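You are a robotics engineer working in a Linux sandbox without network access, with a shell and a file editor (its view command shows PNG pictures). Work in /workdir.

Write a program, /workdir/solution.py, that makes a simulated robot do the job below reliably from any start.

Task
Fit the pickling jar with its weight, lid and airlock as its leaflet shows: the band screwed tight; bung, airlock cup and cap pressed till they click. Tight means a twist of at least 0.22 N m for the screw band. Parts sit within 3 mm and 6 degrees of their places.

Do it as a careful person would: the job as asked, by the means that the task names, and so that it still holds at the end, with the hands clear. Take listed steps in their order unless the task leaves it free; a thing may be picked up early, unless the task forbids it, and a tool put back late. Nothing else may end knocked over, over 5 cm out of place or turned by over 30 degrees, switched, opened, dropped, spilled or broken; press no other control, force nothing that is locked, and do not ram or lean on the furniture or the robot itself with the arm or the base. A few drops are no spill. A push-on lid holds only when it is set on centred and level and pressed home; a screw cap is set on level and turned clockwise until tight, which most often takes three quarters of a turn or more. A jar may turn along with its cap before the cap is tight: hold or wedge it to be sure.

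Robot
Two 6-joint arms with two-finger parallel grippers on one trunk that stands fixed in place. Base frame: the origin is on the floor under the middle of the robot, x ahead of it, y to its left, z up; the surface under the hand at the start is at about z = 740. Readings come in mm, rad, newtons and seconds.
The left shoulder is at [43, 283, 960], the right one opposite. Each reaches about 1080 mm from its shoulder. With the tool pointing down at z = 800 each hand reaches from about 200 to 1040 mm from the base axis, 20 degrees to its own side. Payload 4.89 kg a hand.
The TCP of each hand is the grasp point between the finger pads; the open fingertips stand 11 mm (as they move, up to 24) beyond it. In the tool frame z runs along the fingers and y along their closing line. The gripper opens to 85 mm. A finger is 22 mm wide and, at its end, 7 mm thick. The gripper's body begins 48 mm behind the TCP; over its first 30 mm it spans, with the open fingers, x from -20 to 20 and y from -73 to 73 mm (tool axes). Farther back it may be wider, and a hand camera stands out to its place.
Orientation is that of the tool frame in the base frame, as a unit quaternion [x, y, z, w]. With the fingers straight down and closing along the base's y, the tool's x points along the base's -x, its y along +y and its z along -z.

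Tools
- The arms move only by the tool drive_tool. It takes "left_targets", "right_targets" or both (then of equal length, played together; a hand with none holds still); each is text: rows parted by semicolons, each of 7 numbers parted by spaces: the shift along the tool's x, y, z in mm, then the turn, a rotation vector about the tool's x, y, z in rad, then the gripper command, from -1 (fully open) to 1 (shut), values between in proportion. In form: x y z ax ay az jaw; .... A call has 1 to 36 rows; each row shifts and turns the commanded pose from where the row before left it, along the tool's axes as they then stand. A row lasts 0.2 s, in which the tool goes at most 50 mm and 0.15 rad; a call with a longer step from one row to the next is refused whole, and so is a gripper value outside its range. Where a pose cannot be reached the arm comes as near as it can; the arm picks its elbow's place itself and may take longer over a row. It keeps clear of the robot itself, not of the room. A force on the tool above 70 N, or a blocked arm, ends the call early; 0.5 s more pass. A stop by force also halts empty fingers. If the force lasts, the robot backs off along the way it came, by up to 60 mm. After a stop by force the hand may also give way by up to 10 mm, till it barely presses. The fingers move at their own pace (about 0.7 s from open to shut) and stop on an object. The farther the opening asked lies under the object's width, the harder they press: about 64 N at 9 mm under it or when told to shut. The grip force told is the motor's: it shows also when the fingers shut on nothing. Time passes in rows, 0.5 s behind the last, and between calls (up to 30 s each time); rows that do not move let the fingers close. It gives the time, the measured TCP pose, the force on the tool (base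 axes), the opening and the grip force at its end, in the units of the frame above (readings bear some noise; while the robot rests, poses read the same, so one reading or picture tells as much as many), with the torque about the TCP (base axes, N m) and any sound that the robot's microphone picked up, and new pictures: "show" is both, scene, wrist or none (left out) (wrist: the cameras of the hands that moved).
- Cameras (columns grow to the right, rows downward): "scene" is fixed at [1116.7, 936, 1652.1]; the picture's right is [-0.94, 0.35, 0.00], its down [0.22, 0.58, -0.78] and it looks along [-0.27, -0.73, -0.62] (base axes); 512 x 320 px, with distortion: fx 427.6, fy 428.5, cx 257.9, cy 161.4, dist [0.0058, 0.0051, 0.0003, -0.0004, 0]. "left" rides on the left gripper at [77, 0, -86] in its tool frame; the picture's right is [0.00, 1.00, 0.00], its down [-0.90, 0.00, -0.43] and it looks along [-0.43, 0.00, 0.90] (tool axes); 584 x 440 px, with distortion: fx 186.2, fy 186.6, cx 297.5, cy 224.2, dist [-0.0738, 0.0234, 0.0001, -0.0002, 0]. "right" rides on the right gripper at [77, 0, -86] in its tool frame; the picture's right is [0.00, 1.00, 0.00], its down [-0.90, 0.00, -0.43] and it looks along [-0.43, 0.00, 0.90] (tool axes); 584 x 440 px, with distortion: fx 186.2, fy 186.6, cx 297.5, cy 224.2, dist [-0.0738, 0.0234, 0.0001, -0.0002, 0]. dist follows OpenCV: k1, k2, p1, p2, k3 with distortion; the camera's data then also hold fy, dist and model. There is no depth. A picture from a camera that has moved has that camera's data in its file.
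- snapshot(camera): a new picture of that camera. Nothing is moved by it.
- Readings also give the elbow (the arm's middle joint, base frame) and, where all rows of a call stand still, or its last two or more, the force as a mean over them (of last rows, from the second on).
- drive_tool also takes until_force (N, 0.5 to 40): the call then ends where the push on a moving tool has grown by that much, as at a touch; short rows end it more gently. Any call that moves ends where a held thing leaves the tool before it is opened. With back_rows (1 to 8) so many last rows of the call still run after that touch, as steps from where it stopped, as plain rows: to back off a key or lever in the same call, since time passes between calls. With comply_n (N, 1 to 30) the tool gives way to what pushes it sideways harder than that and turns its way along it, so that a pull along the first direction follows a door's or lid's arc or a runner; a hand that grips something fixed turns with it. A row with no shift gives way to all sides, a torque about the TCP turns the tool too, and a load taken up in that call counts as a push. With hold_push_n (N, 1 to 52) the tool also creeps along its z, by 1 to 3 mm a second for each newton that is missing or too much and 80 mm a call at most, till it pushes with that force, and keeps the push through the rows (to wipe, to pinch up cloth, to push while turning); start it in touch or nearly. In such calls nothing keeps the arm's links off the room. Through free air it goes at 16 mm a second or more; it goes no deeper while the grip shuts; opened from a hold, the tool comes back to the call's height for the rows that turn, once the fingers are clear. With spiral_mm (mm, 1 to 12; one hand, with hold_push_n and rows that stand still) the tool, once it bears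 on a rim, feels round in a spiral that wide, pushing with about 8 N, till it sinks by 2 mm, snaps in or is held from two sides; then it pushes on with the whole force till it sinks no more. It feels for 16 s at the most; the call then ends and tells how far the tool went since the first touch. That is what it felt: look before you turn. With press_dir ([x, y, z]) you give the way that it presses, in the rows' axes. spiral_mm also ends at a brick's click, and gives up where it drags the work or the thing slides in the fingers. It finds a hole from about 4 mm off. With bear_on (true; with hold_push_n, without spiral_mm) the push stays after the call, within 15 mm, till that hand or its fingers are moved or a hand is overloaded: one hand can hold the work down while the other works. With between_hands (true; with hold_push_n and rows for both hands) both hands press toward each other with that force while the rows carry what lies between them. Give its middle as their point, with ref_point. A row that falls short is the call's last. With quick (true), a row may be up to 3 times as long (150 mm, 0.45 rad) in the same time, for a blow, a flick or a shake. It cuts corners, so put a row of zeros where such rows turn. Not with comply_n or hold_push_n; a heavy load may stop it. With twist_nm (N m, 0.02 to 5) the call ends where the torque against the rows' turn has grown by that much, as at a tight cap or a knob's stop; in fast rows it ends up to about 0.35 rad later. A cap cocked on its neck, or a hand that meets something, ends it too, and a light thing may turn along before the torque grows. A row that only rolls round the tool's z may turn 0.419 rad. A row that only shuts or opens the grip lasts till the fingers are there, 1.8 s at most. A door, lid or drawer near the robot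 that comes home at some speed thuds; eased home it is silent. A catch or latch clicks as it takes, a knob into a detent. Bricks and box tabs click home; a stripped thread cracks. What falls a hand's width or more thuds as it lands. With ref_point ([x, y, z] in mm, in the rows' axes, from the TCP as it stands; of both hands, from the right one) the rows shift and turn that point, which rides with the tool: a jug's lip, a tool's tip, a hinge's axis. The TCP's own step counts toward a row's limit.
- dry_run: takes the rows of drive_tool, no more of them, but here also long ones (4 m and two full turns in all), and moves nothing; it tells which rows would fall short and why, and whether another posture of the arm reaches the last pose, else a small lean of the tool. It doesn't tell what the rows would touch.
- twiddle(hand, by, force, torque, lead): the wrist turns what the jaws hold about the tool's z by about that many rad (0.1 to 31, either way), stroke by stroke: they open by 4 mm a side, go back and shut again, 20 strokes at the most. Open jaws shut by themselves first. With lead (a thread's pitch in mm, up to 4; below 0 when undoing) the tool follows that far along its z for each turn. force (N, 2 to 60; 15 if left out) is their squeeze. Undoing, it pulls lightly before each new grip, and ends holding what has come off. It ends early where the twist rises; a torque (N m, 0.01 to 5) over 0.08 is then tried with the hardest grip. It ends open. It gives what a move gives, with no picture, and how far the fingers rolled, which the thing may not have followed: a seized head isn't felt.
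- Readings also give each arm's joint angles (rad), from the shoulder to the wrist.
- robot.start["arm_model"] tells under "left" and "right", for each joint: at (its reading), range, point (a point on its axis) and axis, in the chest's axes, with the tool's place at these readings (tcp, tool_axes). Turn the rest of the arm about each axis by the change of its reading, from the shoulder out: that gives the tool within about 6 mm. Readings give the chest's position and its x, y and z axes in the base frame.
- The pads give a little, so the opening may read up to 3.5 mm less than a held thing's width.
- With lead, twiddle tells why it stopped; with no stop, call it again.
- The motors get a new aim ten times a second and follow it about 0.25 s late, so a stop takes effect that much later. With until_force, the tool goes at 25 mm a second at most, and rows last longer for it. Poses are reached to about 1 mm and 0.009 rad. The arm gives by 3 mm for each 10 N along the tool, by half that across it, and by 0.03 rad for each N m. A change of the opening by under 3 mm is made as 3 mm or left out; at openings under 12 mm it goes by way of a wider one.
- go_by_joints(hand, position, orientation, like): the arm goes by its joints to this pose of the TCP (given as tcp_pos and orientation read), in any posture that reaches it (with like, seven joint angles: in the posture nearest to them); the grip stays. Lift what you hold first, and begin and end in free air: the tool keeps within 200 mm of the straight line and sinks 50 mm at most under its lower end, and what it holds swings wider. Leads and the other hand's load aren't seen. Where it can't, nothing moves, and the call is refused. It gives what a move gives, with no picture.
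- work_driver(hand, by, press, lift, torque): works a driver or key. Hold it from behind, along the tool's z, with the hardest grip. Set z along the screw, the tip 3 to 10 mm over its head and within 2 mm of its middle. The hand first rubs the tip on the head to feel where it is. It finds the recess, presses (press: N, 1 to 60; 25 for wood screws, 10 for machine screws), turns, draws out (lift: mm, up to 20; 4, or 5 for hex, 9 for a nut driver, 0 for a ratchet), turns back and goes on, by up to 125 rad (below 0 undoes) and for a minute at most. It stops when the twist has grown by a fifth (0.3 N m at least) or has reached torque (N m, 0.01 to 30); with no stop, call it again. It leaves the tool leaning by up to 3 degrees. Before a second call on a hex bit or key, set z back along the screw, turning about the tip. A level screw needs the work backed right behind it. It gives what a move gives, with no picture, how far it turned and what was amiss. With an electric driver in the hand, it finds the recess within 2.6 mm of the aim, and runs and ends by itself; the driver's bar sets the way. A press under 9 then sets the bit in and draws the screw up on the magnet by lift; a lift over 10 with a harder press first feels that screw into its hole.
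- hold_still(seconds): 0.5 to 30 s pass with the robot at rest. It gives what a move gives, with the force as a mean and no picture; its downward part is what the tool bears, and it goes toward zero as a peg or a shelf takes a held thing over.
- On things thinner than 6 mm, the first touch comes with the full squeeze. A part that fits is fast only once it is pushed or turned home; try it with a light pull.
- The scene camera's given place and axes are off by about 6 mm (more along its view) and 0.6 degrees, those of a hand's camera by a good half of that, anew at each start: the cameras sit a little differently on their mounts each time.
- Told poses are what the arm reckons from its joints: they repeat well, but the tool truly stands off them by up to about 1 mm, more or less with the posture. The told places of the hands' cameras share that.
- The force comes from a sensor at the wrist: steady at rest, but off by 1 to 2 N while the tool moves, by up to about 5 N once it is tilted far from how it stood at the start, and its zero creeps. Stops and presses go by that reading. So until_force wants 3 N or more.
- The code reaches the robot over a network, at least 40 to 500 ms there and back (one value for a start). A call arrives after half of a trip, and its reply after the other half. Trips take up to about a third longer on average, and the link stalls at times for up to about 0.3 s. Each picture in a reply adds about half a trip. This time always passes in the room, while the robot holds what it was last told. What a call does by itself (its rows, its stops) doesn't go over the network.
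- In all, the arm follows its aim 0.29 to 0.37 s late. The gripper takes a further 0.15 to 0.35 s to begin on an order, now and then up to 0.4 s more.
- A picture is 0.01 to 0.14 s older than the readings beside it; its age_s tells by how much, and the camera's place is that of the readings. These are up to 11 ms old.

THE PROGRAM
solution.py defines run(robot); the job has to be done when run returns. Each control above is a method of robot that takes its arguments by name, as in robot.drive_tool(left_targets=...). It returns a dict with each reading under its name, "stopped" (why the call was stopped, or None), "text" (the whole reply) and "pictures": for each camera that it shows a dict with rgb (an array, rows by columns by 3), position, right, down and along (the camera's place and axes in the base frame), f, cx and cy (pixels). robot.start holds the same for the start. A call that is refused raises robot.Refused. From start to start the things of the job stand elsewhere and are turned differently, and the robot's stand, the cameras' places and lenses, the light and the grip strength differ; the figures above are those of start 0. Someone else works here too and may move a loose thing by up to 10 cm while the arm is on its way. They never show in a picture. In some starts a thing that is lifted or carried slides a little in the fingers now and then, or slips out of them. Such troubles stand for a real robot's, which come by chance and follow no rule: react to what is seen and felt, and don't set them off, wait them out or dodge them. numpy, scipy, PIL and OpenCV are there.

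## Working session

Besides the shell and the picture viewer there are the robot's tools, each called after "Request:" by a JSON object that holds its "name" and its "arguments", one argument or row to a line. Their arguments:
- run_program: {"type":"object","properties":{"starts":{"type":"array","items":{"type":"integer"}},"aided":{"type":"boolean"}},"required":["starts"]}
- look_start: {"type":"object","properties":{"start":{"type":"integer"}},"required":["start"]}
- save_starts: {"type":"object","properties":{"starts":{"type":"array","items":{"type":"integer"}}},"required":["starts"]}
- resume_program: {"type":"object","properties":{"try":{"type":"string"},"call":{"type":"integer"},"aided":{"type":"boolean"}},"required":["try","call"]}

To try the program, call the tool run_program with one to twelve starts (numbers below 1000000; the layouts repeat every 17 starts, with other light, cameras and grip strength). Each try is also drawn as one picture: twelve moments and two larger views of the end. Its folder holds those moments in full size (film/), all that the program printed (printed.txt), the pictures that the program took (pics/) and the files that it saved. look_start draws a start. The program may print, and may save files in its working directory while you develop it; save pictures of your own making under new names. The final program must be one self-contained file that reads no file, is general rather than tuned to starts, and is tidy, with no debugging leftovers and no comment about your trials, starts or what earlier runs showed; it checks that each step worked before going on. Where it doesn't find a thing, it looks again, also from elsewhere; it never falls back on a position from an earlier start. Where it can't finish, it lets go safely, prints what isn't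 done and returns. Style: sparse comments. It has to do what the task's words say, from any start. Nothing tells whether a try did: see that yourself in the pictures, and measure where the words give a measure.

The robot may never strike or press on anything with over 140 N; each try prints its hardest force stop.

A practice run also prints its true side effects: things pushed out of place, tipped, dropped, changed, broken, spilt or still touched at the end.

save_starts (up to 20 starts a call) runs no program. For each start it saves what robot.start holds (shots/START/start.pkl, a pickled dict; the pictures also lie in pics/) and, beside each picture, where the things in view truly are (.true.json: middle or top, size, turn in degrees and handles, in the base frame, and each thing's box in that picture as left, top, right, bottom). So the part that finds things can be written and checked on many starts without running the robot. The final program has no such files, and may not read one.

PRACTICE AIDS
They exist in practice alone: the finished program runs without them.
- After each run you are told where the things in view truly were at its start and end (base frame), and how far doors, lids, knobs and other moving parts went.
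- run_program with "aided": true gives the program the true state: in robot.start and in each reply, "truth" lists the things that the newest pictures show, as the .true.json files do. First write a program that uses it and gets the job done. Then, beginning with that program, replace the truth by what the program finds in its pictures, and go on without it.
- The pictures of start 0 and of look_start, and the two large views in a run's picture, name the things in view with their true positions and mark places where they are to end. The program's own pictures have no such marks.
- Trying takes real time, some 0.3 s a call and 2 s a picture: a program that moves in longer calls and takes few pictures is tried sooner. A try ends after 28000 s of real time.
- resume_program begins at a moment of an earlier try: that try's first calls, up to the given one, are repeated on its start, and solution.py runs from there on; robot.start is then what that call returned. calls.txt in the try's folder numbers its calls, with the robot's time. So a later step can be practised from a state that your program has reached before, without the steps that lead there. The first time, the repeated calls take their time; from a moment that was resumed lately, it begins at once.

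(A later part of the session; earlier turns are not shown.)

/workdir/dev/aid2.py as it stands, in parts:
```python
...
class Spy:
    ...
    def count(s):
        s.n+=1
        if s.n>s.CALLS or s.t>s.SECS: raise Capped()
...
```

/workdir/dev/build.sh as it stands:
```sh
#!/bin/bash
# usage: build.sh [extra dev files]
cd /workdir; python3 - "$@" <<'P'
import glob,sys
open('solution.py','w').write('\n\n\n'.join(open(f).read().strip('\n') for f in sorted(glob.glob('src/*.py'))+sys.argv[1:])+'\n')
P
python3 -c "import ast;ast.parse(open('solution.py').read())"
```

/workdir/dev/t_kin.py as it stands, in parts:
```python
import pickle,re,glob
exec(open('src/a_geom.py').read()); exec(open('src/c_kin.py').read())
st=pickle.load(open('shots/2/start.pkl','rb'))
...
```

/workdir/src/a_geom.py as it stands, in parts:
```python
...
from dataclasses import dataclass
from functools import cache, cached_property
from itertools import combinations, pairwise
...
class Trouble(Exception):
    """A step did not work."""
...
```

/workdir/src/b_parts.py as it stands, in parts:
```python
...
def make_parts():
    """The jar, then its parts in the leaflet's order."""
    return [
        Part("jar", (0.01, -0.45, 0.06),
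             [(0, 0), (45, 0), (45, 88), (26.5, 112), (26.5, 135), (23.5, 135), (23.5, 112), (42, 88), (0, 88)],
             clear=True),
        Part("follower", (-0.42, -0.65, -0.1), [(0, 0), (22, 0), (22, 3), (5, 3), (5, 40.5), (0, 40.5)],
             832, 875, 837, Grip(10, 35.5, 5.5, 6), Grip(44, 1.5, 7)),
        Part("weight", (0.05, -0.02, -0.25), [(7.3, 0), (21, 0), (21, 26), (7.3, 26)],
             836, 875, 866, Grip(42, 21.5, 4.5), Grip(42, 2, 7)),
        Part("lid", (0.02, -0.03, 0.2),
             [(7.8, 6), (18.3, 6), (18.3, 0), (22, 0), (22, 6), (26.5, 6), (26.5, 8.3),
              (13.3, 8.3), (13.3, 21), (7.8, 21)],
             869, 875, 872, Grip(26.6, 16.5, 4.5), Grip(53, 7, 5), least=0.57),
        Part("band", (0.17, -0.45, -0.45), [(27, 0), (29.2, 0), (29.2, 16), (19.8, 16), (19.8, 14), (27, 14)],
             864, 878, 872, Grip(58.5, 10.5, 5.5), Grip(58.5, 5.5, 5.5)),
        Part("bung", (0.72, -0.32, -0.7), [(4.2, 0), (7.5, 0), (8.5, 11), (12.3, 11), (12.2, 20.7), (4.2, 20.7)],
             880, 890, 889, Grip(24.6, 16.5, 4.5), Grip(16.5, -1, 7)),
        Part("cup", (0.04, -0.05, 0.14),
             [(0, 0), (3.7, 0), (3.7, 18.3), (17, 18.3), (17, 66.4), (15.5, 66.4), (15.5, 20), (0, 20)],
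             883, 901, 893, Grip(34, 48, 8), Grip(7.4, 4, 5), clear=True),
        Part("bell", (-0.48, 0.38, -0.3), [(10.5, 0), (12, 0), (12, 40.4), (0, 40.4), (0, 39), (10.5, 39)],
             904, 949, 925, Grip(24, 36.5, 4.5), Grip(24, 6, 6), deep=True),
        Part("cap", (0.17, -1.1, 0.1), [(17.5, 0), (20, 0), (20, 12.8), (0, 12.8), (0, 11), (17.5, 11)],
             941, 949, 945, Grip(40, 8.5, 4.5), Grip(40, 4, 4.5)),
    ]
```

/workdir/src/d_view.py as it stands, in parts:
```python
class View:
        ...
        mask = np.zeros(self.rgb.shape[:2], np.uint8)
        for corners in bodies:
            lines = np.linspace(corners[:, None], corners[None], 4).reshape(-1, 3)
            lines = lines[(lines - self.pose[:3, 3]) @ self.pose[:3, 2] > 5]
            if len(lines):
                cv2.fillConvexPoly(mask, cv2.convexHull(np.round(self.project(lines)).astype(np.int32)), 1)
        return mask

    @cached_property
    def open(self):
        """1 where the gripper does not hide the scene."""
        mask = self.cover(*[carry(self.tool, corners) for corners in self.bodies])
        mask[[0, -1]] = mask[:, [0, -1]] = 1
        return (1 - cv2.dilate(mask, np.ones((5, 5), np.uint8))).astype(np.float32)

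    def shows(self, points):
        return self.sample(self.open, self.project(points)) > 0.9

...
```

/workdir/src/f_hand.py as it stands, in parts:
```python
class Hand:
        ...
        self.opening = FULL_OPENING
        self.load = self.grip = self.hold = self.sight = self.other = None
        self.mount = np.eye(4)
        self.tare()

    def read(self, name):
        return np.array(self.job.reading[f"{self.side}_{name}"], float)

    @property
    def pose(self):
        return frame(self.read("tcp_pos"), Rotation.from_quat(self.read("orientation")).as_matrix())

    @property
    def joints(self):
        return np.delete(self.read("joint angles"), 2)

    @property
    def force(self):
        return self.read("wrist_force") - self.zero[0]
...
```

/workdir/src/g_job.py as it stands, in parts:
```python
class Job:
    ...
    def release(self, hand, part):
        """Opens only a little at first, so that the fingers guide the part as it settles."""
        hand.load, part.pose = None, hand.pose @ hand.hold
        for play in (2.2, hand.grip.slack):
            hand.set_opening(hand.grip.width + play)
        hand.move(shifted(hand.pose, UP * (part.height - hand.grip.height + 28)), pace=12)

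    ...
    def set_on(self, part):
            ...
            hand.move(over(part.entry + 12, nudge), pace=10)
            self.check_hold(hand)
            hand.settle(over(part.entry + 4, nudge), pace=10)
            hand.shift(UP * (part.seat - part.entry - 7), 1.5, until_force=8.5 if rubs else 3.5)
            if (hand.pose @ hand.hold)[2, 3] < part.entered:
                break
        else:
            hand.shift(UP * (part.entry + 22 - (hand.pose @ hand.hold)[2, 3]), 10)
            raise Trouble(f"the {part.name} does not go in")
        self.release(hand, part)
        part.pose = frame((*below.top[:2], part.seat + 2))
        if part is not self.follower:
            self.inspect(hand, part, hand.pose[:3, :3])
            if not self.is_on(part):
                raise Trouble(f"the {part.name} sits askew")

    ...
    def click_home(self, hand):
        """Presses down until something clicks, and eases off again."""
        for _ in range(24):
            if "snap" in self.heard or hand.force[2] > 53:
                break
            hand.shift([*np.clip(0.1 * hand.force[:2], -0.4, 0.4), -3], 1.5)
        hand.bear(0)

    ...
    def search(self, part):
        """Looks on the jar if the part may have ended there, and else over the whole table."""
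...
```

```bash
cd /workdir; for r in runs/02[0-3]_*; do awk -v r=$r '/over bell/{f=1; z=$0} f&&/held /{h=$0} f&&/shift<set_on/{print r, substr($0,1,80); f=0}' $r/log.txt | head -2; done | cut -c6-110 | head -50
```

```text
020_start423   c539 1049.6 r shift<set_on [683.4  65.5 991.2] F [0.1 1.7 2.3] T0.02 w24.5/54 
020_start423   c543 1056.8 r shift<set_on [683.8  65.6 991.2] F [0.3 1.2 2.4] T0.03 w24.5/54 
020_start425   c507 900.4 l shift<set_on [822.  -13.4 960. ] F [1.8 0.1 4. ] T-0.16 w24.0/52 
020_start426   c391 550.2 r shift<set_on [681.8 -61.9 973.6] F [0.4 0.3 1.1] T0.01 w23.9/40 q
020_start427   c579 1077.5 l shift<set_on [608.2 -73.7 972.1] F [ 0.4 -0.2  0.8] T-0.01 w24.4
020_start428   c504 757.8 l shift<set_on [728.9  81.2 972.7] F [-0.2  1.3  1.2] T0.02 w24.3/5
020_start429   c508 853.3 l shift<set_on [757.7  15.8 969.4] F [-2.4 -1.4  0.1] T0.13 w24.1/3
020_start432   c637 1221.3 l shift<set_on [825.6   9.7 975.4] F [ 0.5 -0.3  0.3] T0.01 w23.9/
020_start436   c632 1352.4 l shift<set_on [740.6 -23.6 991. ] F [0.7 1.1 2.5] T0.03 w23.2/45 
020_start436   c638 1363.1 l shift<set_on [740.3 -23.3 991. ] F [0.8 0.8 2. ] T0.04 w23.2/45 
020_start437   c531 818.7 l shift<set_on [710.2 -44.  973. ] F [-0.3  0.3  1.9] T0.06 w24.1/4
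021_start510   c574 1011.1 l shift<set_on [822.5 -13.5 972.6] F [ 1.3 -2.1  3.3] T0.17 w23.9/
021_start510   c581 1019.7 l shift<set_on [822.3 -13.6 972.5] F [ 0.9 -0.9  3.9] T0.09 w23.9/
021_start515   c422 669.2 r shift<set_on [621.1 -10.3 972.9] F [ 0.8 -0.1  1.5] T0.02 w24.4/4
021_start516   c509 835.6 r shift<set_on [660.7 -52.7 965.7] F [1.2 3.3 4.4] T0.33 w24.5/41 q
021_start518   c501 815.3 r shift<set_on [731.5   5.3 975.3] F [0.  0.1 1.3] T0.01 w24.3/31 q
021_start519   c625 1154.0 l shift<set_on [830.1 105.3 972.9] F [ 0.2 -0.6  0.9] T-0.02 w24.1
021_start520   c532 1020.4 l shift<set_on [755.8 -10.2 977.8] F [-2.   1.1  2. ] T0.23 w23.1/
021_start520   c539 1031.6 l shift<set_on [755.3 -10.5 977.8] F [-2.2  0.8  3.1] T0.29 w23.1/
021_start523   c611 1127.5 l shift<set_on [740.5  -5.1 972.6] F [0.5 1.  0.9] T0.03 w23.9/40 
021_start524   c480 920.5 r shift<set_on [840.2 -21.6 974.6] F [ 1.3 -1.5  1.1] T0.04 w24.1/4
021_start525   c436 691.1 l shift<set_on [685.9  63.5 973.6] F [-1.2  0.9  0.6] T0.01 w24.0/3
021_start526   c545 911.3 r shift<set_on [ 723.  -113.8  960.1] F [-2.2 -1.8 -0.4] T-0.34 w23
023_start544   c644 1444.2 l shift<set_on [832.8 -33.4 974.2] F [0.2 0.4 1.8] T0.02 w23.9/37 
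023_start545   c506 851.2 r shift<set_on [680.  -62.7 973.5] F [-0.7  0.4  1.1] T0.02 w24.1/3
023_start547   c504 912.7 l shift<set_on [726.7  84.6 974.3] F [0.5 0.6 2. ] T-0.01 w24.3/50 
023_start548   c692 1188.9 r shift<set_on [753.  -17.6 971.6] F [0.1 1.7 4.6] T0.17 w24.4/49 
023_start548   c696 1196.5 r shift<set_on [752.  -16.2 971.4] F [-0.7  2.   4.5] T0.10 w24.4/
023_start553   c532 1027.9 l shift<set_on [830.4 107.1 972.8] F [-0.9  1.2  0.2] T0.02 w24.5/
023_start554   c522 784.8 l shift<set_on [755.2 -15.9 995.1] F [-0.9 -1.7  1. ] T0.24 w24.5/4
023_start554   c529 791.5 l shift<set_on [754.4 -15.7 992.3] F [-0.9 -2.1  1.4] T0.26 w24.5/4
023_start555   c550 1177.7 l shift<set_on [731.6 -14.5 960.9] F [-2.   1.7 -0.6] T0.01 w23.9/
023_start558   c509 1037.3 r shift<set_on [837.9 -19.6 975.5] F [0.2 0.  3.1] T-0.01 w24.4/32
023_start560   c524 926.3 r shift<set_on [717.1 -99.3 973.2] F [0.2 0.1 1.6] T0.04 w24.4/32 q
```

```bash
cd /workdir; sed -i 's/904, 949, 925, Grip(24, 36.5/904, 949, 929, Grip(24, 36.5/' src/b_parts.py; python3 - <<'P'
import glob,re
for f in sorted(glob.glob('runs/02[0-3]_*/log.txt')):
    L=open(f).read().split('\n'); out=[]
    for i,l in enumerate(L):
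        if 'over bung' in l:
            seg=L[i:i+16]; s=[x for x in seg if 'shift<set_on' in x][:1]; p=[x for x in seg if 'inspect bung' in x][:1]
            if s and p and not any('over bung' in x for x in seg[1:seg.index(p[0])]):
                m=re.search(r'\[([^\]]*)\] F \[([^\]]*)\]',s[0]); t=re.search(r'\], (\d+), \[([\d.]+)',p[0])
                out.append('z%s F(%s) tilt %s foot %s'%(m[1].split()[2],' '.join(m[2].split()),t[1],t[2]))
    if out: print(f[5:17],' | '.join(out))
P
cat v/sc.txt
```

```text
020_start423 z923. F(-0.2 -0.7 -0.8) tilt 2 foot 886.0
020_start425 z924.1 F(0.4 0.4 0.3) tilt 0 foot 888.0
020_start426 z922. F(-0.2 0. 0.3) tilt 5 foot 885.0
020_start427 z921.3 F(0.6 -0.5 0.8) tilt 0 foot 886.0
020_start428 z924.5 F(0. 1.6 1.2) tilt 24 foot 882.0 | z923.3 F(0.2 0.9 1.8) tilt 32 foot 879.0
020_start429 z922.7 F(0.4 -0.4 2.) tilt 0 foot 886.0
020_start430 z920.7 F(1. 0.2 0.1) tilt 1 foot 885.0
020_start432 z921.8 F(-0.5 0.7 -0.3) tilt 0 foot 885.0
020_start436 z922.5 F(1.2 0. 0.) tilt 2 foot 886.0
020_start437 z923.6 F(0. 0.2 2.1) tilt 21 foot 882.0
021_start510 z922.4 F(1.8 -0.3 1.7) tilt 14 foot 882.0
021_start515 z922.4 F(-0.3 0.3 1.2) tilt 0 foot 886.0
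021_start516 z924.2 F(0. -0.4 0.8) tilt 20 foot 882.0
021_start518 z914.8 F(1.6 -1.3 -0.7) tilt 16 foot 883.0
021_start519 z923. F(1.4 -0.9 1.) tilt 10 foot 884.0
021_start520 z923.9 F(0.4 -0.4 1.7) tilt 13 foot 884.0
021_start523 z922.4 F(-0.2 0.5 -0.2) tilt 7 foot 884.0
021_start524 z924.3 F(0.4 0.3 0.4) tilt 19 foot 882.0
021_start525 z920.2 F(0.2 0.6 0.6) tilt 0 foot 885.0
021_start526 z907.4 F(-1.2 0. -1.9) tilt 0 foot 885.0
023_start544 z921.9 F(0.3 0.6 1.6) tilt 6 foot 884.0
023_start545 z921.9 F(1.1 0.1 -2.8) tilt 11 foot 883.0
023_start546 z923.6 F(-0.7 0.1 1.) tilt 20 foot 882.0
023_start547 z923.4 F(0.3 0.6 1.7) tilt 22 foot 882.0
023_start548 z924.2 F(-0.3 -0.6 -0.3) tilt 25 foot 882.0
023_start553 z923.2 F(-0.6 0.9 1.1) tilt 24 foot 882.0
023_start554 z922.7 F(0.1 0.2 1.7) tilt 8 foot 884.0
023_start555 z924.4 F(0. 0.7 0.9) tilt 24 foot 882.0 | z922.8 F(0.1 0.5 0.4) tilt 38 foot 879.0 | z920. F(-2.4 0.1 1.9) tilt 1 foot 885.0
023_start558 z923.8 F(0.1 -1.1 2.) tilt 20 foot 882.0
023_start560 z922.3 F(0.8 -0.1 0.6) tilt 0 foot 885.0
529 38s |bung(90) 38/6 err 7 t162 spot#0 d3 m0.18
```

```bash
cd /workdir; cat dev/x_bung.py | head -40; sed -n '332,400p' runs/023_start555/log.txt | cut -c1-150 | grep -v "  M "
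```

```text
def run(robot):
    np.set_printoptions(suppress=True,precision=1,linewidth=200)
    job=Job(robot); job.survey(); part=job.bung; S=[10]; out=[]
    def close_on(h,grip):
        h.grip=grip; h.set_opening(max(grip.width-S[0],0)); return True
    Hand.close_on=close_on; Table.confirm=lambda *a:True; Table.find_sockets=lambda *a:None
    def true(h):
        r=robot.snapshot(camera=h.side); t=[t for t in r['truth'] if t['name']=='rubber bung']
        return t[0] if t else None
    real_inspect=Job.inspect
    for k in range(27):
        S[0]=(4.5,10,25)[k%3]; line='s%g'%S[0]
        try:
            hand=job.pick(part,part.grip,job.leans(part.pose)); line+=' w%.1f/%.0f l%.0f'%(hand.read('grip_width'),hand.read('grip_force'),np.degrees(part.tilt))
            ref=(hand.hold@[0,0,part.height/2,1])[:3]
            for place,yaw in (((760,150,960),1.2),((830,330,880),-.8),((760,120,990),.6)):
                hand.travel(frame(np.multiply(place,[1,hand.sign,1]),tool_axes(yaw)))
            t=true(hand); line+=' %s t%d w%.1f'%((np.linalg.inv(hand.pose)@[*t['centre'],1])[:3]-ref,t['tilt'],hand.read('grip_width'))
            job.set_down(hand,*[frame(s) for s in job.table.bare_spots(part,(800,350,740))])
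            Job.inspect=lambda s,h,p,a: []
        except Trouble as e:
            line+=' '+str(e); Job.inspect=real_inspect
            try:
                job.let_go(); job.survey()
            except Trouble as e: line+=' '+str(e)
            if part.pose is None: print(line); break
        print(line)
  c252 520.4 l move<travel<_drop_travel [813.5 154.2 827.3] F [ 0.2 -0.2 -0.4] T-0.03 w36.0/0 q-1.05  
  c253 523.0 l grasp<pick<fetch [813.7 154.3 795.2] F [ 0.4  0.1 -0.3] T-0.03 w36.0/0 q-1.05  
P67 c254 523.0 l approach bung ([813.0, 155.0, 756.0], 0, [746.0, 767.0]) 
  c255 526.4 l grasp<pick<fetch [814.2 153.5 781.8] F [0.4 0.5 0.1] T0.00 w36.0/0 q-1.05  
  c256 527.8 l move<settle<grasp [813.6 154.1 781.8] F [ 0.8  0.4 -0.1] T-0.01 w36.0/0 q-1.05  
  c257 530.6 l set_opening<close_on<grasp [813.5 154.  782.2] F [ 0.4  0.2 -0.2] T-0.03 w18.3/16 q-1.05  
P68 c258 530.6 l held bung ([813.0, 155.0, 757.0], 0, [746.0, 767.0]) 
  c259 533.7 l move<pick<fetch [813.3 154.2 827.2] F [ 0.7  0.1 -0.7] T-0.03 w18.3/16 q-1.05  
  c260 537.3 l move<travel<_drop_travel [789.6 -85.6 933.6] F [ 0.5  0.5 -0.6] T-0.03 w18.3/16 q-0.95  
P69 c261 537.3 l inspect lid ([744.0, -30.0, 879.0], 0, [869.0, 890.0]) 
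  c262 540.2 l move<travel<_drop_travel [717.6 -98.4 932.2] F [ 1.   0.1 -0.4] T-0.03 w18.3/16 q-0.89  
P70 c263 540.2 l inspect lid ([744.0, -30.0, 879.0], 0, [869.0, 890.0]) 
   insp 2 lid [743.8 -31.1 879.5] tilt 0 ERR [-0.2 -1.1  0.5] 0 mz 1.0
  c264 543.1 l move<travel<_drop_travel [744.2 -31.4 947.9] F [ 0.4 -0.3 -0.2] T-0.01 w18.3/16 q-0.98  
  c265 544.5 l move<set_on [743.5 -30.6 938.7] F [ 0.6  0.5 -0.4] T-0.01 w22.9/37 q-0.98  
P71 c266 544.5 l over bung ([744.0, -30.0, 913.0], 0, [902.0, 923.0]) 
   held 0.00 0.96 [743.6 -30.8 912.8] tilt 0 ERR [-0.4 -0.8 -0.2] 0
  c267 546.9 l move<settle<set_on [743.7 -31.3 930.4] F [ 0.5  0.7 -0.6] T-0.02 w24.8/58 q-0.98  
  c268 549.9 l shift<set_on [743.7 -30.8 924.4] F [0.  0.7 0.9] T-0.03 w24.8/58 q-0.98 stopped in row 9 (left hand): the force  
  c269 552.1 l set_opening<release<set_on [743.7 -30.8 924.4] F [ 0.6  0.1 -0.5] T-0.04 w27.6/0 q-0.97  
  c270 554.0 l set_opening<release<set_on [743.7 -30.8 924.4] F [ 0.6  0.3 -0.3] T-0.03 w35.6/0 q-0.97  
  c271 555.8 l move<release<set_on [743.7 -30.8 956.3] F [ 0.4  0.1 -0.9] T-0.05 w35.6/0 q-0.97  
  c272 557.9 l move<travel<_drop_travel [ 757.3 -109.7  951.5] F [ 0.5  0.1 -0.6] T-0.03 w35.6/0 q-0.90  
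P72 c273 557.9 l inspect bung ([745.0, -26.0, 898.0], 24, [882.0, 914.0]) 
  c274 560.6 l move<travel<_drop_travel [ 699.3 -128.9  936.4] F [ 0.5  0.4 -0.4] T-0.02 w35.6/0 q-0.84  
P73 c275 560.6 l inspect bung ([745.0, -26.0, 898.0], 24, [882.0, 914.0]) 
   insp 2 bung [744.6 -27.7 897.8] tilt 24 ERR [-0.4 -1.7 -0.2] -0 mz 1.0
Trying again: the bung sits askew.
  c276 566.5 l shift<let_go [ 699.2 -128.8  980.9] F [-0.1  0.6 -0.6] T-0.05 w35.6/0 q-0.84  
  c277 568.1 l set_opening<reach_for<grasp [ 699.3 -128.9  981.1] F [ 0.4  0.5 -0.9] T-0.05 w35.6/0 q-0.84  
  c278 570.0 l move<travel<_drop_travel [781.  -85.6 952.8] F [ 1.   0.5 -0.7] T-0.03 w35.6/0 q-1.16  
P74 c279 570.0 l inspect bung ([745.0, -26.0, 898.0], 24, [882.0, 914.0]) 
  c280 573.1 l move<travel<_drop_travel [708.9 -82.1 954.8] F [ 0.7  0.3 -0.2] T-0.05 w35.6/0 q-1.14  
P75 c281 573.1 l inspect bung ([745.0, -26.0, 898.0], 24, [882.0, 914.0]) 
   insp 2 bung [744.8 -25.9 896.2] tilt 8 ERR [-0.2  0.1 -1.8] -16 mz 1.0
  c282 575.9 l move<travel<_drop_travel [744.1 -25.5 952.6] F [ 0.3  0.1 -0.4] T-0.01 w35.6/0 q-1.16  
  c283 577.9 l grasp<pick<fetch [744.8 -26.5 934.2] F [ 0.5  0.2 -0.3] T-0.02 w35.6/0 q-1.16  
P76 c284 577.9 l approach bung ([745.0, -26.0, 898.0], 24, [882.0, 914.0]) 
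  c285 581.2 l grasp<pick<fetch [744.7 -25.8 922.1] F [ 0.7  0.2 -0.7] T-0.03 w35.6/0 q-1.16  
  c286 582.7 l move<settle<grasp [744.5 -26.  922.3] F [ 0.6  0.4 -0.4] T-0.03 w35.6/0 q-1.16  
  c287 585.2 l set_opening<close_on<grasp [744.6 -26.4 921.2] F [-2.2  0.   0.1] T-0.06 w23.2/51 q-1.16  
P77 c288 585.2 l held bung ([745.0, -26.0, 898.0], 24, [882.0, 914.0]) 
  c289 588.1 l move<pick<fetch [744.9 -26.3 966.5] F [ 0.2  0.1 -0.9] T-0.05 w23.2/51 q-1.16  
  c290 590.5 l move<travel<_drop_travel [780.5 -94.3 932.4] F [ 0.   0.4 -0.2] T-0.04 w23.2/51 q-1.10  
P78 c291 590.5 l inspect lid ([744.0, -30.0, 879.0], 0, [869.0, 890.0]) 
  c292 593.5 l move<travel<_drop_travel [706.9 -94.  932.7] F [ 0.5 -0.1 -0.6] T-0.05 w23.2/51 q-1.06  
P79 c293 593.5 l inspect lid ([744.0, -30.0, 879.0], 0, [869.0, 890.0]) 
   insp 2 lid [744.  -31.2 879.5] tilt 0 ERR [ 0.  -1.2  0.5] 0 mz 1.0
  c294 596.5 l move<travel<_drop_travel [745.  -31.7 948.5] F [0.4 0.3 0.1] T-0.04 w23.2/50 q-1.16  
  c295 598.2 l move<set_on [743.8 -32.  936.7] F [ 0.6  0.3 -0.6] T-0.03 w23.2/51 q-1.15  
P80 c296 598.2 l over bung ([744.0, -32.0, 913.0], 24, [897.0, 929.0]) 
   held 0.00 0.82 [743.8 -31.5 911.7] tilt 0 ERR [-0.2  0.5 -1.3] -24
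  c297 600.5 l move<settle<set_on [744.4 -31.5 929.4] F [ 0.5  0.  -0.6] T0.00 w23.2/51 q-1.15  
  c298 603.6 l shift<set_on [744.4 -31.4 922.8] F [0.1 0.5 0.4] T-0.02 w23.2/51 q-1.15 stopped in row 10 (left hand): the force 
  c299 605.4 l set_opening<release<set_on [744.4 -31.6 922.9] F [ 0.  -0.2 -0.2] T-0.02 w27.3/0 q-1.15  
  c300 607.1 l set_opening<release<set_on [744.4 -31.6 922.9] F [ 0.3 -0.2 -0.1] T-0.02 w36.0/0 q-1.15  
  c301 609.0 l move<release<set_on [743.9 -31.2 955. ] F [ 0.5  0.6 -1. ] T-0.04 w36.0/0 q-1.15  
  c302 611.3 l move<travel<_drop_travel [780.8 -94.3 945.9] F [ 0.2  0.2 -0.7] T-0.02 w36.0/0 q-1.10  
```

```bash
cd /workdir; python3 - <<'P'
def sub(f,a,b):
    s=open(f).read(); assert s.count(a)==1,(f,a,s.count(a)); open(f,'w').write(s.replace(a,b))
sub('src/d_view.py','''    @cached_property
    def tones(self):''','''    @property
    @lru_cache(6)
    def tones(self):''')
sub('src/d_view.py','''    @cached_property
    def grain(self):''','''    @property
    @lru_cache(6)
    def grain(self):''')
sub('src/a_geom.py','cache, cached_property','cache, cached_property, lru_cache')
sub('src/g_job.py','''            raise Trouble(f"the {part.name} does not go in")
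        self.release(hand, part)
''','''            raise Trouble(f"the {part.name} does not go in")
        if part is self.bung:
            self.click_home(hand)  # standing loose, it tips easily
        self.release(hand, part)
''')
P
export OMP_NUM_THREADS=1 OPENBLAS_NUM_THREADS=1; dev/build.sh dev/aid2.py; python3 dev/t_mem.py 023_start548 | tail -8; cat v/sc.txt; python3 dev/fake.py q 0 2>&1 | tail -3
```

```text
lid            now 133 peak 147 | rss 305 max 312  8s
band           now 133 peak 147 | rss 305 max 312  3s
bung           now 133 peak 147 | rss 305 max 312  2s
cup            now 133 peak 147 | rss 302 max 313  20s
bell           now 133 peak 147 | rss 299 max 313  2s
cap            now 133 peak 145 | rss 299 max 313  2s
obstacles      now 133 peak 163 | rss 303 max 313  0s
height         now 133 peak 147 | rss 302 max 313  2s
529 38s |bung(90) 38/6 err 7 t162 spot#0 d3 m0.18
529 21s |cup(90) 0/53 err 8 t96 spot#0 d7 m0.06
530 38s |follower(0) 70/27 err 1 t0 spot#5 d22 m0.65
530 24s |bung(90) 40/0 err 5 t180 spot#0 d4 m0.04
0 rows 2186 calls 287 cpu 5 leaflet 99 20 picks 8 jar240 bung240 ['no airlock tray']
```

Request:
{"name": "run_program", "arguments": {
  "starts": [561,566,567,568,569,573,574,576],
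  "aided": true
}}

```text
start 561: the program ran to its end; ended at 1233 s after 642 calls; force stops 0; side effects: none; picture: runs/024_start561/film.png
truly, at the start (base frame, mm): pickling jar middle [833.0, -32.0, 807.0], turned 142.0 degrees; pickle follower middle [839.0, -184.0, 766.0], turned -67.0 degrees; stone weight middle [732.0, -358.0, 753.0], turned 22.0 degrees; pickling lid middle [757.0, -179.0, 756.0], turned 157.0 degrees; airlock bell middle [828.0, 128.0, 766.0], turned -126.0 degrees; screw band middle [867.0, -277.0, 754.0], turned 0.0 degrees; rubber bung middle [905.0, 110.0, 756.0], turned 129.0 degrees; airlock cup middle [745.0, 214.0, 763.0], turned -10.0 degrees; airlock cap middle [991.0, 229.0, 746.0], turned -130.0 degrees; pickling leaflet middle [585.0, 43.0, 873.0], turned 96.0 degrees; airlock tray middle [820.0, 170.0, 751.0], turned 90.0 degrees
truly, at the end (base frame, mm): pickling jar middle [833.0, -33.0, 807.0], turned 136.0 degrees; stone weight middle [832.0, -34.0, 849.0], turned 33.0 degrees; pickling lid middle [833.0, -33.0, 879.0], turned 162.0 degrees; airlock bell middle [832.0, -33.0, 925.0], turned 122.0 degrees; screw band middle [833.0, -33.0, 872.0], turned -83.0 degrees; rubber bung middle [834.0, -33.0, 890.0], turned 118.0 degrees; airlock cup middle [834.0, -33.0, 916.0], turned 118.0 degrees; airlock cap middle [834.0, -33.0, 948.0], turned -157.0 degrees; green t-shirt middle [741.0, -512.0, 772.0], its own corners (two of the hem, then the upper outer ends) [[745.0, -591.0, 741.0], [737.0, -519.0, 741.0], [839.0, -463.0, 741.0], [664.0, -567.0, 741.0]], the middle of its top edge [763.0, -428.0, 745.0], 21% lying open
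the weight left the fingers. | the cup does not go in. | The jar is fitted. END 642

start 566: the program ran to its end; ended at 920 s after 525 calls; force stops 0; side effects: none; picture: runs/024_start566/film.png
truly, at the start (base frame, mm): pickling jar middle [619.0, -12.0, 807.0], turned -116.0 degrees; pickle follower middle [739.0, -166.0, 766.0], turned 165.0 degrees; stone weight middle [633.0, -373.0, 753.0], turned 66.0 degrees; pickling lid middle [637.0, -181.0, 756.0], turned 99.0 degrees; airlock bell middle [644.0, 132.0, 766.0], turned 33.0 degrees; screw band middle [717.0, -277.0, 754.0], turned 0.0 degrees; rubber bung middle [689.0, 118.0, 756.0], turned -99.0 degrees; airlock cup middle [621.0, 203.0, 779.0], turned 0.0 degrees; airlock cap middle [749.0, 318.0, 746.0], turned -178.0 degrees; jar lid tray middle [670.0, -230.0, 746.0], turned 90.0 degrees; pickling leaflet middle [407.0, -111.0, 873.0], turned 91.0 degrees; green t-shirt middle [591.0, -512.0, 772.0], its own corners (two of the hem, then the upper outer ends) [[595.0, -591.0, 741.0], [587.0, -519.0, 741.0], [689.0, -463.0, 741.0], [514.0, -567.0, 741.0]], the middle of its top edge [613.0, -428.0, 745.0], 21% lying open; airlock tray middle [670.0, 170.0, 751.0], turned 90.0 degrees
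truly, at the end (base frame, mm): pickling jar middle [620.0, -11.0, 807.0], turned -122.0 degrees; pickle follower middle [621.0, -12.0, 852.0], turned 177.0 degrees; stone weight middle [621.0, -12.0, 849.0], turned 94.0 degrees; pickling lid middle [620.0, -11.0, 879.0], turned 109.0 degrees; airlock bell middle [622.0, -12.0, 925.0], turned 21.0 degrees; screw band middle [620.0, -11.0, 872.0], turned -80.0 degrees; rubber bung middle [620.0, -11.0, 890.0], turned -111.0 degrees; airlock cup middle [621.0, -11.0, 916.0], turned -8.0 degrees; airlock cap middle [621.0, -11.0, 948.0], turned 152.0 degrees; green t-shirt middle [591.0, -512.0, 772.0], its own corners (two of the hem, then the upper outer ends) [[595.0, -591.0, 741.0], [587.0, -519.0, 741.0], [689.0, -463.0, 741.0], [514.0, -567.0, 741.0]], the middle of its top edge [613.0, -428.0, 745.0], 21% lying open
the follower has been moved. | the follower is not where it was. | the jar is not in sight. | The jar is fitted. END 525

start 567: the program ran to its end; ended at 690 s after 462 calls; force stops 0; side effects: none; picture: runs/024_start567/film.png
truly, at the start (base frame, mm): pickling jar middle [651.0, -41.0, 807.0], turned 64.0 degrees; pickle follower middle [789.0, -157.0, 766.0], turned 9.0 degrees; stone weight middle [693.0, -246.0, 759.0], turned 90.0 degrees; pickling lid middle [673.0, -183.0, 756.0], turned 90.0 degrees; airlock bell middle [674.0, 152.0, 766.0], turned -53.0 degrees; screw band middle [767.0, -277.0, 754.0], turned 0.0 degrees; rubber bung middle [735.0, 160.0, 756.0], turned -15.0 degrees; airlock cup middle [628.0, 234.0, 779.0], turned 48.0 degrees; airlock cap middle [796.0, 204.0, 752.0], turned 17.0 degrees; pickling leaflet middle [464.0, -67.0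, 873.0], turned 90.0 degrees; jar lid tray middle [720.0, -230.0, 746.0], turned 90.0 degrees; airlock tray middle [723.0, 169.0, 751.0], turned 94.0 degrees; green t-shirt middle [641.0, -512.0, 772.0], its own corners (two of the hem, then the upper outer ends) [[645.0, -591.0, 741.0], [637.0, -519.0, 741.0], [739.0, -463.0, 741.0], [564.0, -567.0, 741.0]], the middle of its top edge [663.0, -428.0, 745.0], 21% lying open
truly, at the end (base frame, mm): pickling jar middle [653.0, -38.0, 807.0], turned 62.0 degrees; pickle follower middle [653.0, -39.0, 852.0], turned 13.0 degrees; stone weight middle [653.0, -39.0, 849.0], turned 101.0 degrees; pickling lid middle [653.0, -38.0, 879.0], turned 94.0 degrees; airlock bell middle [653.0, -38.0, 925.0], turned -66.0 degrees; screw band middle [653.0, -38.0, 872.0], turned -80.0 degrees; rubber bung middle [654.0, -38.0, 890.0], turned -22.0 degrees; airlock cup middle [654.0, -38.0, 916.0], turned 27.0 degrees; airlock cap middle [654.0, -38.0, 948.0], turned -3.0 degrees; green t-shirt middle [641.0, -512.0, 772.0], its own corners (two of the hem, then the upper outer ends) [[645.0, -591.0, 741.0], [637.0, -519.0, 741.0], [739.0, -463.0, 741.0], [564.0, -567.0, 741.0]], the middle of its top edge [663.0, -428.0, 745.0], 21% lying open
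The jar is fitted. END 462

start 568: the program ran to its end; ended at 1012 s after 530 calls; force stops 0; side effects: none; picture: runs/024_start568/film.png
truly, at the start (base frame, mm): pickling jar middle [824.0, 8.0, 807.0], turned 72.0 degrees; pickle follower middle [867.0, -133.0, 766.0], turned 90.0 degrees; stone weight middle [722.0, -333.0, 753.0], turned 1.0 degrees; pickling lid middle [773.0, -133.0, 756.0], turned 90.0 degrees; airlock bell middle [754.0, 253.0, 766.0], turned -122.0 degrees; screw band middle [797.0, -216.0, 754.0], turned -144.0 degrees; rubber bung middle [928.0, 199.0, 750.0], turned -59.0 degrees; airlock cup middle [861.0, 185.0, 779.0], turned -1.0 degrees; airlock cap middle [1080.0, 251.0, 746.0], turned -18.0 degrees; pickling leaflet middle [576.0, -61.0, 873.0], turned 84.0 degrees
truly, at the end (base frame, mm): pickling jar middle [825.0, 6.0, 807.0], turned 70.0 degrees; pickle follower middle [826.0, 6.0, 852.0], turned 95.0 degrees; stone weight middle [824.0, 6.0, 849.0], turned 46.0 degrees; pickling lid middle [825.0, 6.0, 879.0], turned 95.0 degrees; airlock bell middle [824.0, 6.0, 925.0], turned -100.0 degrees; screw band middle [825.0, 6.0, 872.0], turned 137.0 degrees; rubber bung middle [825.0, 7.0, 890.0], turned -77.0 degrees; airlock cup middle [825.0, 7.0, 916.0], turned -12.0 degrees; airlock cap middle [825.0, 7.0, 948.0], turned -48.0 degrees; green t-shirt middle [741.0, -462.0, 772.0], its own corners (two of the hem, then the upper outer ends) [[745.0, -541.0, 741.0], [737.0, -469.0, 741.0], [839.0, -413.0, 741.0], [664.0, -517.0, 741.0]], the middle of its top edge [763.0, -378.0, 745.0], 21% lying open
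the follower is not where it was. | the jar is not in sight. | The jar is fitted. END 530

start 569: the program ran to its end; ended at 646 s after 442 calls; force stops 0; side effects: none; picture: runs/024_start569/film.png
truly, at the start (base frame, mm): pickling jar middle [731.0, 8.0, 807.0], turned 36.0 degrees; pickle follower middle [817.0, -133.0, 766.0], turned 90.0 degrees; stone weight middle [742.0, -207.0, 759.0], turned -174.0 degrees; pickling lid middle [723.0, -133.0, 756.0], turned 90.0 degrees; airlock bell middle [783.0, 294.0, 766.0], turned 161.0 degrees; screw band middle [750.0, -322.0, 748.0], turned -7.0 degrees; rubber bung middle [812.0, 111.0, 751.0], turned -147.0 degrees; airlock cup middle [706.0, 206.0, 763.0], turned -20.0 degrees; airlock cap middle [805.0, 383.0, 746.0], turned 30.0 degrees; pickling leaflet middle [524.0, 5.0, 873.0], turned 89.0 degrees; jar lid tray middle [770.0, -180.0, 746.0], turned 90.0 degrees; green t-shirt middle [691.0, -462.0, 772.0], its own corners (two of the hem, then the upper outer ends) [[695.0, -541.0, 741.0], [687.0, -469.0, 741.0], [789.0, -413.0, 741.0], [614.0, -517.0, 741.0]], the middle of its top edge [713.0, -378.0, 745.0], 21% lying open
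truly, at the end (base frame, mm): pickling jar middle [731.0, 9.0, 807.0], turned 25.0 degrees; pickle follower middle [732.0, 9.0, 852.0], turned 92.0 degrees; stone weight middle [733.0, 9.0, 849.0], turned -172.0 degrees; pickling lid middle [732.0, 9.0, 879.0], turned 86.0 degrees; airlock bell middle [733.0, 10.0, 925.0], turned 145.0 degrees; screw band middle [731.0, 9.0, 872.0], turned -83.0 degrees; rubber bung middle [732.0, 9.0, 890.0], turned -157.0 degrees; airlock cup middle [732.0, 9.0, 916.0], turned 73.0 degrees; airlock cap middle [732.0, 9.0, 948.0], turned 0.0 degrees; green t-shirt middle [691.0, -462.0, 772.0], its own corners (two of the hem, then the upper outer ends) [[695.0, -541.0, 741.0], [687.0, -469.0, 741.0], [789.0, -413.0, 741.0], [614.0, -517.0, 741.0]], the middle of its top edge [713.0, -378.0, 745.0], 21% lying open
The jar is fitted. END 442

start 573: the program ran to its end; ended at 806 s after 442 calls; force stops 0; side effects: none; picture: runs/024_start573/film.png
truly, at the start (base frame, mm): pickling jar middle [707.0, -44.0, 807.0], turned 70.0 degrees; pickle follower middle [817.0, -183.0, 766.0], turned 90.0 degrees; stone weight middle [741.0, -249.0, 759.0], turned -78.0 degrees; pickling lid middle [723.0, -183.0, 756.0], turned 90.0 degrees; airlock bell middle [705.0, 193.0, 766.0], turned 86.0 degrees; screw band middle [817.0, -277.0, 754.0], turned 0.0 degrees; rubber bung middle [841.0, 93.0, 756.0], turned -145.0 degrees; airlock cup middle [640.0, 61.0, 757.0], turned -152.0 degrees; airlock cap middle [861.0, 309.0, 746.0], turned 109.0 degrees; pickling leaflet middle [511.0, -66.0, 873.0], turned 89.0 degrees; airlock tray middle [770.0, 170.0, 751.0], turned 90.0 degrees; jar lid tray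 middle [770.0, -230.0, 746.0], turned 90.0 degrees
truly, at the end (base frame, mm): pickling jar middle [707.0, -44.0, 807.0], turned 71.0 degrees; stone weight middle [706.0, -42.0, 849.0], turned -56.0 degrees; pickling lid middle [707.0, -44.0, 879.0], turned 99.0 degrees; airlock bell middle [706.0, -43.0, 925.0], turned 77.0 degrees; screw band middle [707.0, -44.0, 872.0], turned -75.0 degrees; rubber bung middle [707.0, -44.0, 890.0], turned -167.0 degrees; airlock cup middle [707.0, -44.0, 916.0], turned -150.0 degrees; airlock cap middle [707.0, -44.0, 948.0], turned 79.0 degrees; green t-shirt middle [691.0, -512.0, 772.0], its own corners (two of the hem, then the upper outer ends) [[695.0, -591.0, 741.0], [687.0, -519.0, 741.0], [789.0, -463.0, 741.0], [614.0, -567.0, 741.0]], the middle of its top edge [713.0, -428.0, 745.0], 21% lying open
The jar is fitted. END 442

start 574: the program ran to its end; ended at 779 s after 481 calls; force stops 0; side effects: none; picture: runs/024_start574/film.png
truly, at the start (base frame, mm): pickling jar middle [742.0, -3.0, 807.0], turned -179.0 degrees; pickle follower middle [794.0, -109.0, 766.0], turned -13.0 degrees; stone weight middle [662.0, -313.0, 753.0], turned 126.0 degrees; pickling lid middle [723.0, -133.0, 756.0], turned 90.0 degrees; airlock bell middle [733.0, 188.0, 766.0], turned -145.0 degrees; screw band middle [817.0, -227.0, 754.0], turned 0.0 degrees; rubber bung middle [726.0, 235.0, 756.0], turned -97.0 degrees; airlock cup middle [700.0, 287.0, 763.0], turned 118.0 degrees; airlock cap middle [824.0, 373.0, 746.0], turned -97.0 degrees; pickling leaflet middle [513.0, 24.0, 873.0], turned 90.0 degrees; jar lid tray middle [770.0, -180.0, 746.0], turned 90.0 degrees; airlock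 tray middle [770.0, 220.0, 751.0], turned 90.0 degrees; green t-shirt middle [691.0, -462.0, 772.0], its own corners (two of the hem, then the upper outer ends) [[695.0, -541.0, 741.0], [687.0, -469.0, 741.0], [789.0, -413.0, 741.0], [614.0, -517.0, 741.0]], the middle of its top edge [713.0, -378.0, 745.0], 21% lying open
truly, at the end (base frame, mm): pickling jar middle [742.0, -2.0, 807.0], turned -179.0 degrees; pickle follower middle [742.0, -2.0, 852.0], turned -3.0 degrees; stone weight middle [743.0, -1.0, 849.0], turned 143.0 degrees; pickling lid middle [743.0, -2.0, 879.0], turned 98.0 degrees; airlock bell middle [741.0, -2.0, 925.0], turned -156.0 degrees; screw band middle [742.0, -2.0, 872.0], turned -76.0 degrees; rubber bung middle [743.0, -2.0, 890.0], turned -113.0 degrees; airlock cup middle [743.0, -2.0, 916.0], turned -135.0 degrees; airlock cap middle [743.0, -2.0, 948.0], turned -127.0 degrees; green t-shirt middle [691.0, -462.0, 772.0], its own corners (two of the hem, then the upper outer ends) [[695.0, -541.0, 741.0], [687.0, -469.0, 741.0], [789.0, -413.0, 741.0], [614.0, -517.0, 741.0]], the middle of its top edge [713.0, -378.0, 745.0], 21% lying open
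The jar is fitted. END 481

start 576: the program ran to its end; ended at 742 s after 466 calls; force stops 0; side effects: none; picture: runs/024_start576/film.png
truly, at the start (base frame, mm): pickling jar middle [684.0, 64.0, 807.0], turned -164.0 degrees; pickle follower middle [767.0, -83.0, 766.0], turned 90.0 degrees; stone weight middle [629.0, -275.0, 753.0], turned -30.0 degrees; pickling lid middle [673.0, -83.0, 756.0], turned 90.0 degrees; airlock bell middle [699.0, 236.0, 766.0], turned 44.0 degrees; screw band middle [658.0, -179.0, 754.0], turned 17.0 degrees; rubber bung middle [767.0, 223.0, 756.0], turned 0.0 degrees; airlock cup middle [682.0, 288.0, 763.0], turned -153.0 degrees; airlock cap middle [759.0, 286.0, 752.0], turned 52.0 degrees; pickling leaflet middle [486.0, 88.0, 873.0], turned 89.0 degrees; airlock tray middle [720.0, 270.0, 751.0], turned 90.0 degrees; jar lid tray middle [720.0, -130.0, 746.0], turned 90.0 degrees; green t-shirt middle [641.0, -412.0, 772.0], its own corners (two of the hem, then the upper outer ends) [[645.0, -491.0, 741.0], [637.0, -419.0, 741.0], [739.0, -363.0, 741.0], [564.0, -467.0, 741.0]], the middle of its top edge [663.0, -328.0, 745.0], 21% lying open
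truly, at the end (base frame, mm): pickling jar middle [683.0, 64.0, 807.0], turned -163.0 degrees; pickle follower middle [683.0, 64.0, 852.0], turned 100.0 degrees; stone weight middle [683.0, 64.0, 849.0], turned -3.0 degrees; pickling lid middle [682.0, 64.0, 879.0], turned 99.0 degrees; airlock bell middle [683.0, 64.0, 925.0], turned 31.0 degrees; screw band middle [683.0, 64.0, 872.0], turned -58.0 degrees; rubber bung middle [683.0, 64.0, 890.0], turned -16.0 degrees; airlock cup middle [683.0, 64.0, 916.0], turned 151.0 degrees; airlock cap middle [683.0, 64.0, 948.0], turned 31.0 degrees; green t-shirt middle [641.0, -412.0, 772.0], its own corners (two of the hem, then the upper outer ends) [[645.0, -491.0, 741.0], [637.0, -419.0, 741.0], [739.0, -363.0, 741.0], [564.0, -467.0, 741.0]], the middle of its top edge [663.0, -328.0, 745.0], 21% lying open
The jar is fitted. END 466
```

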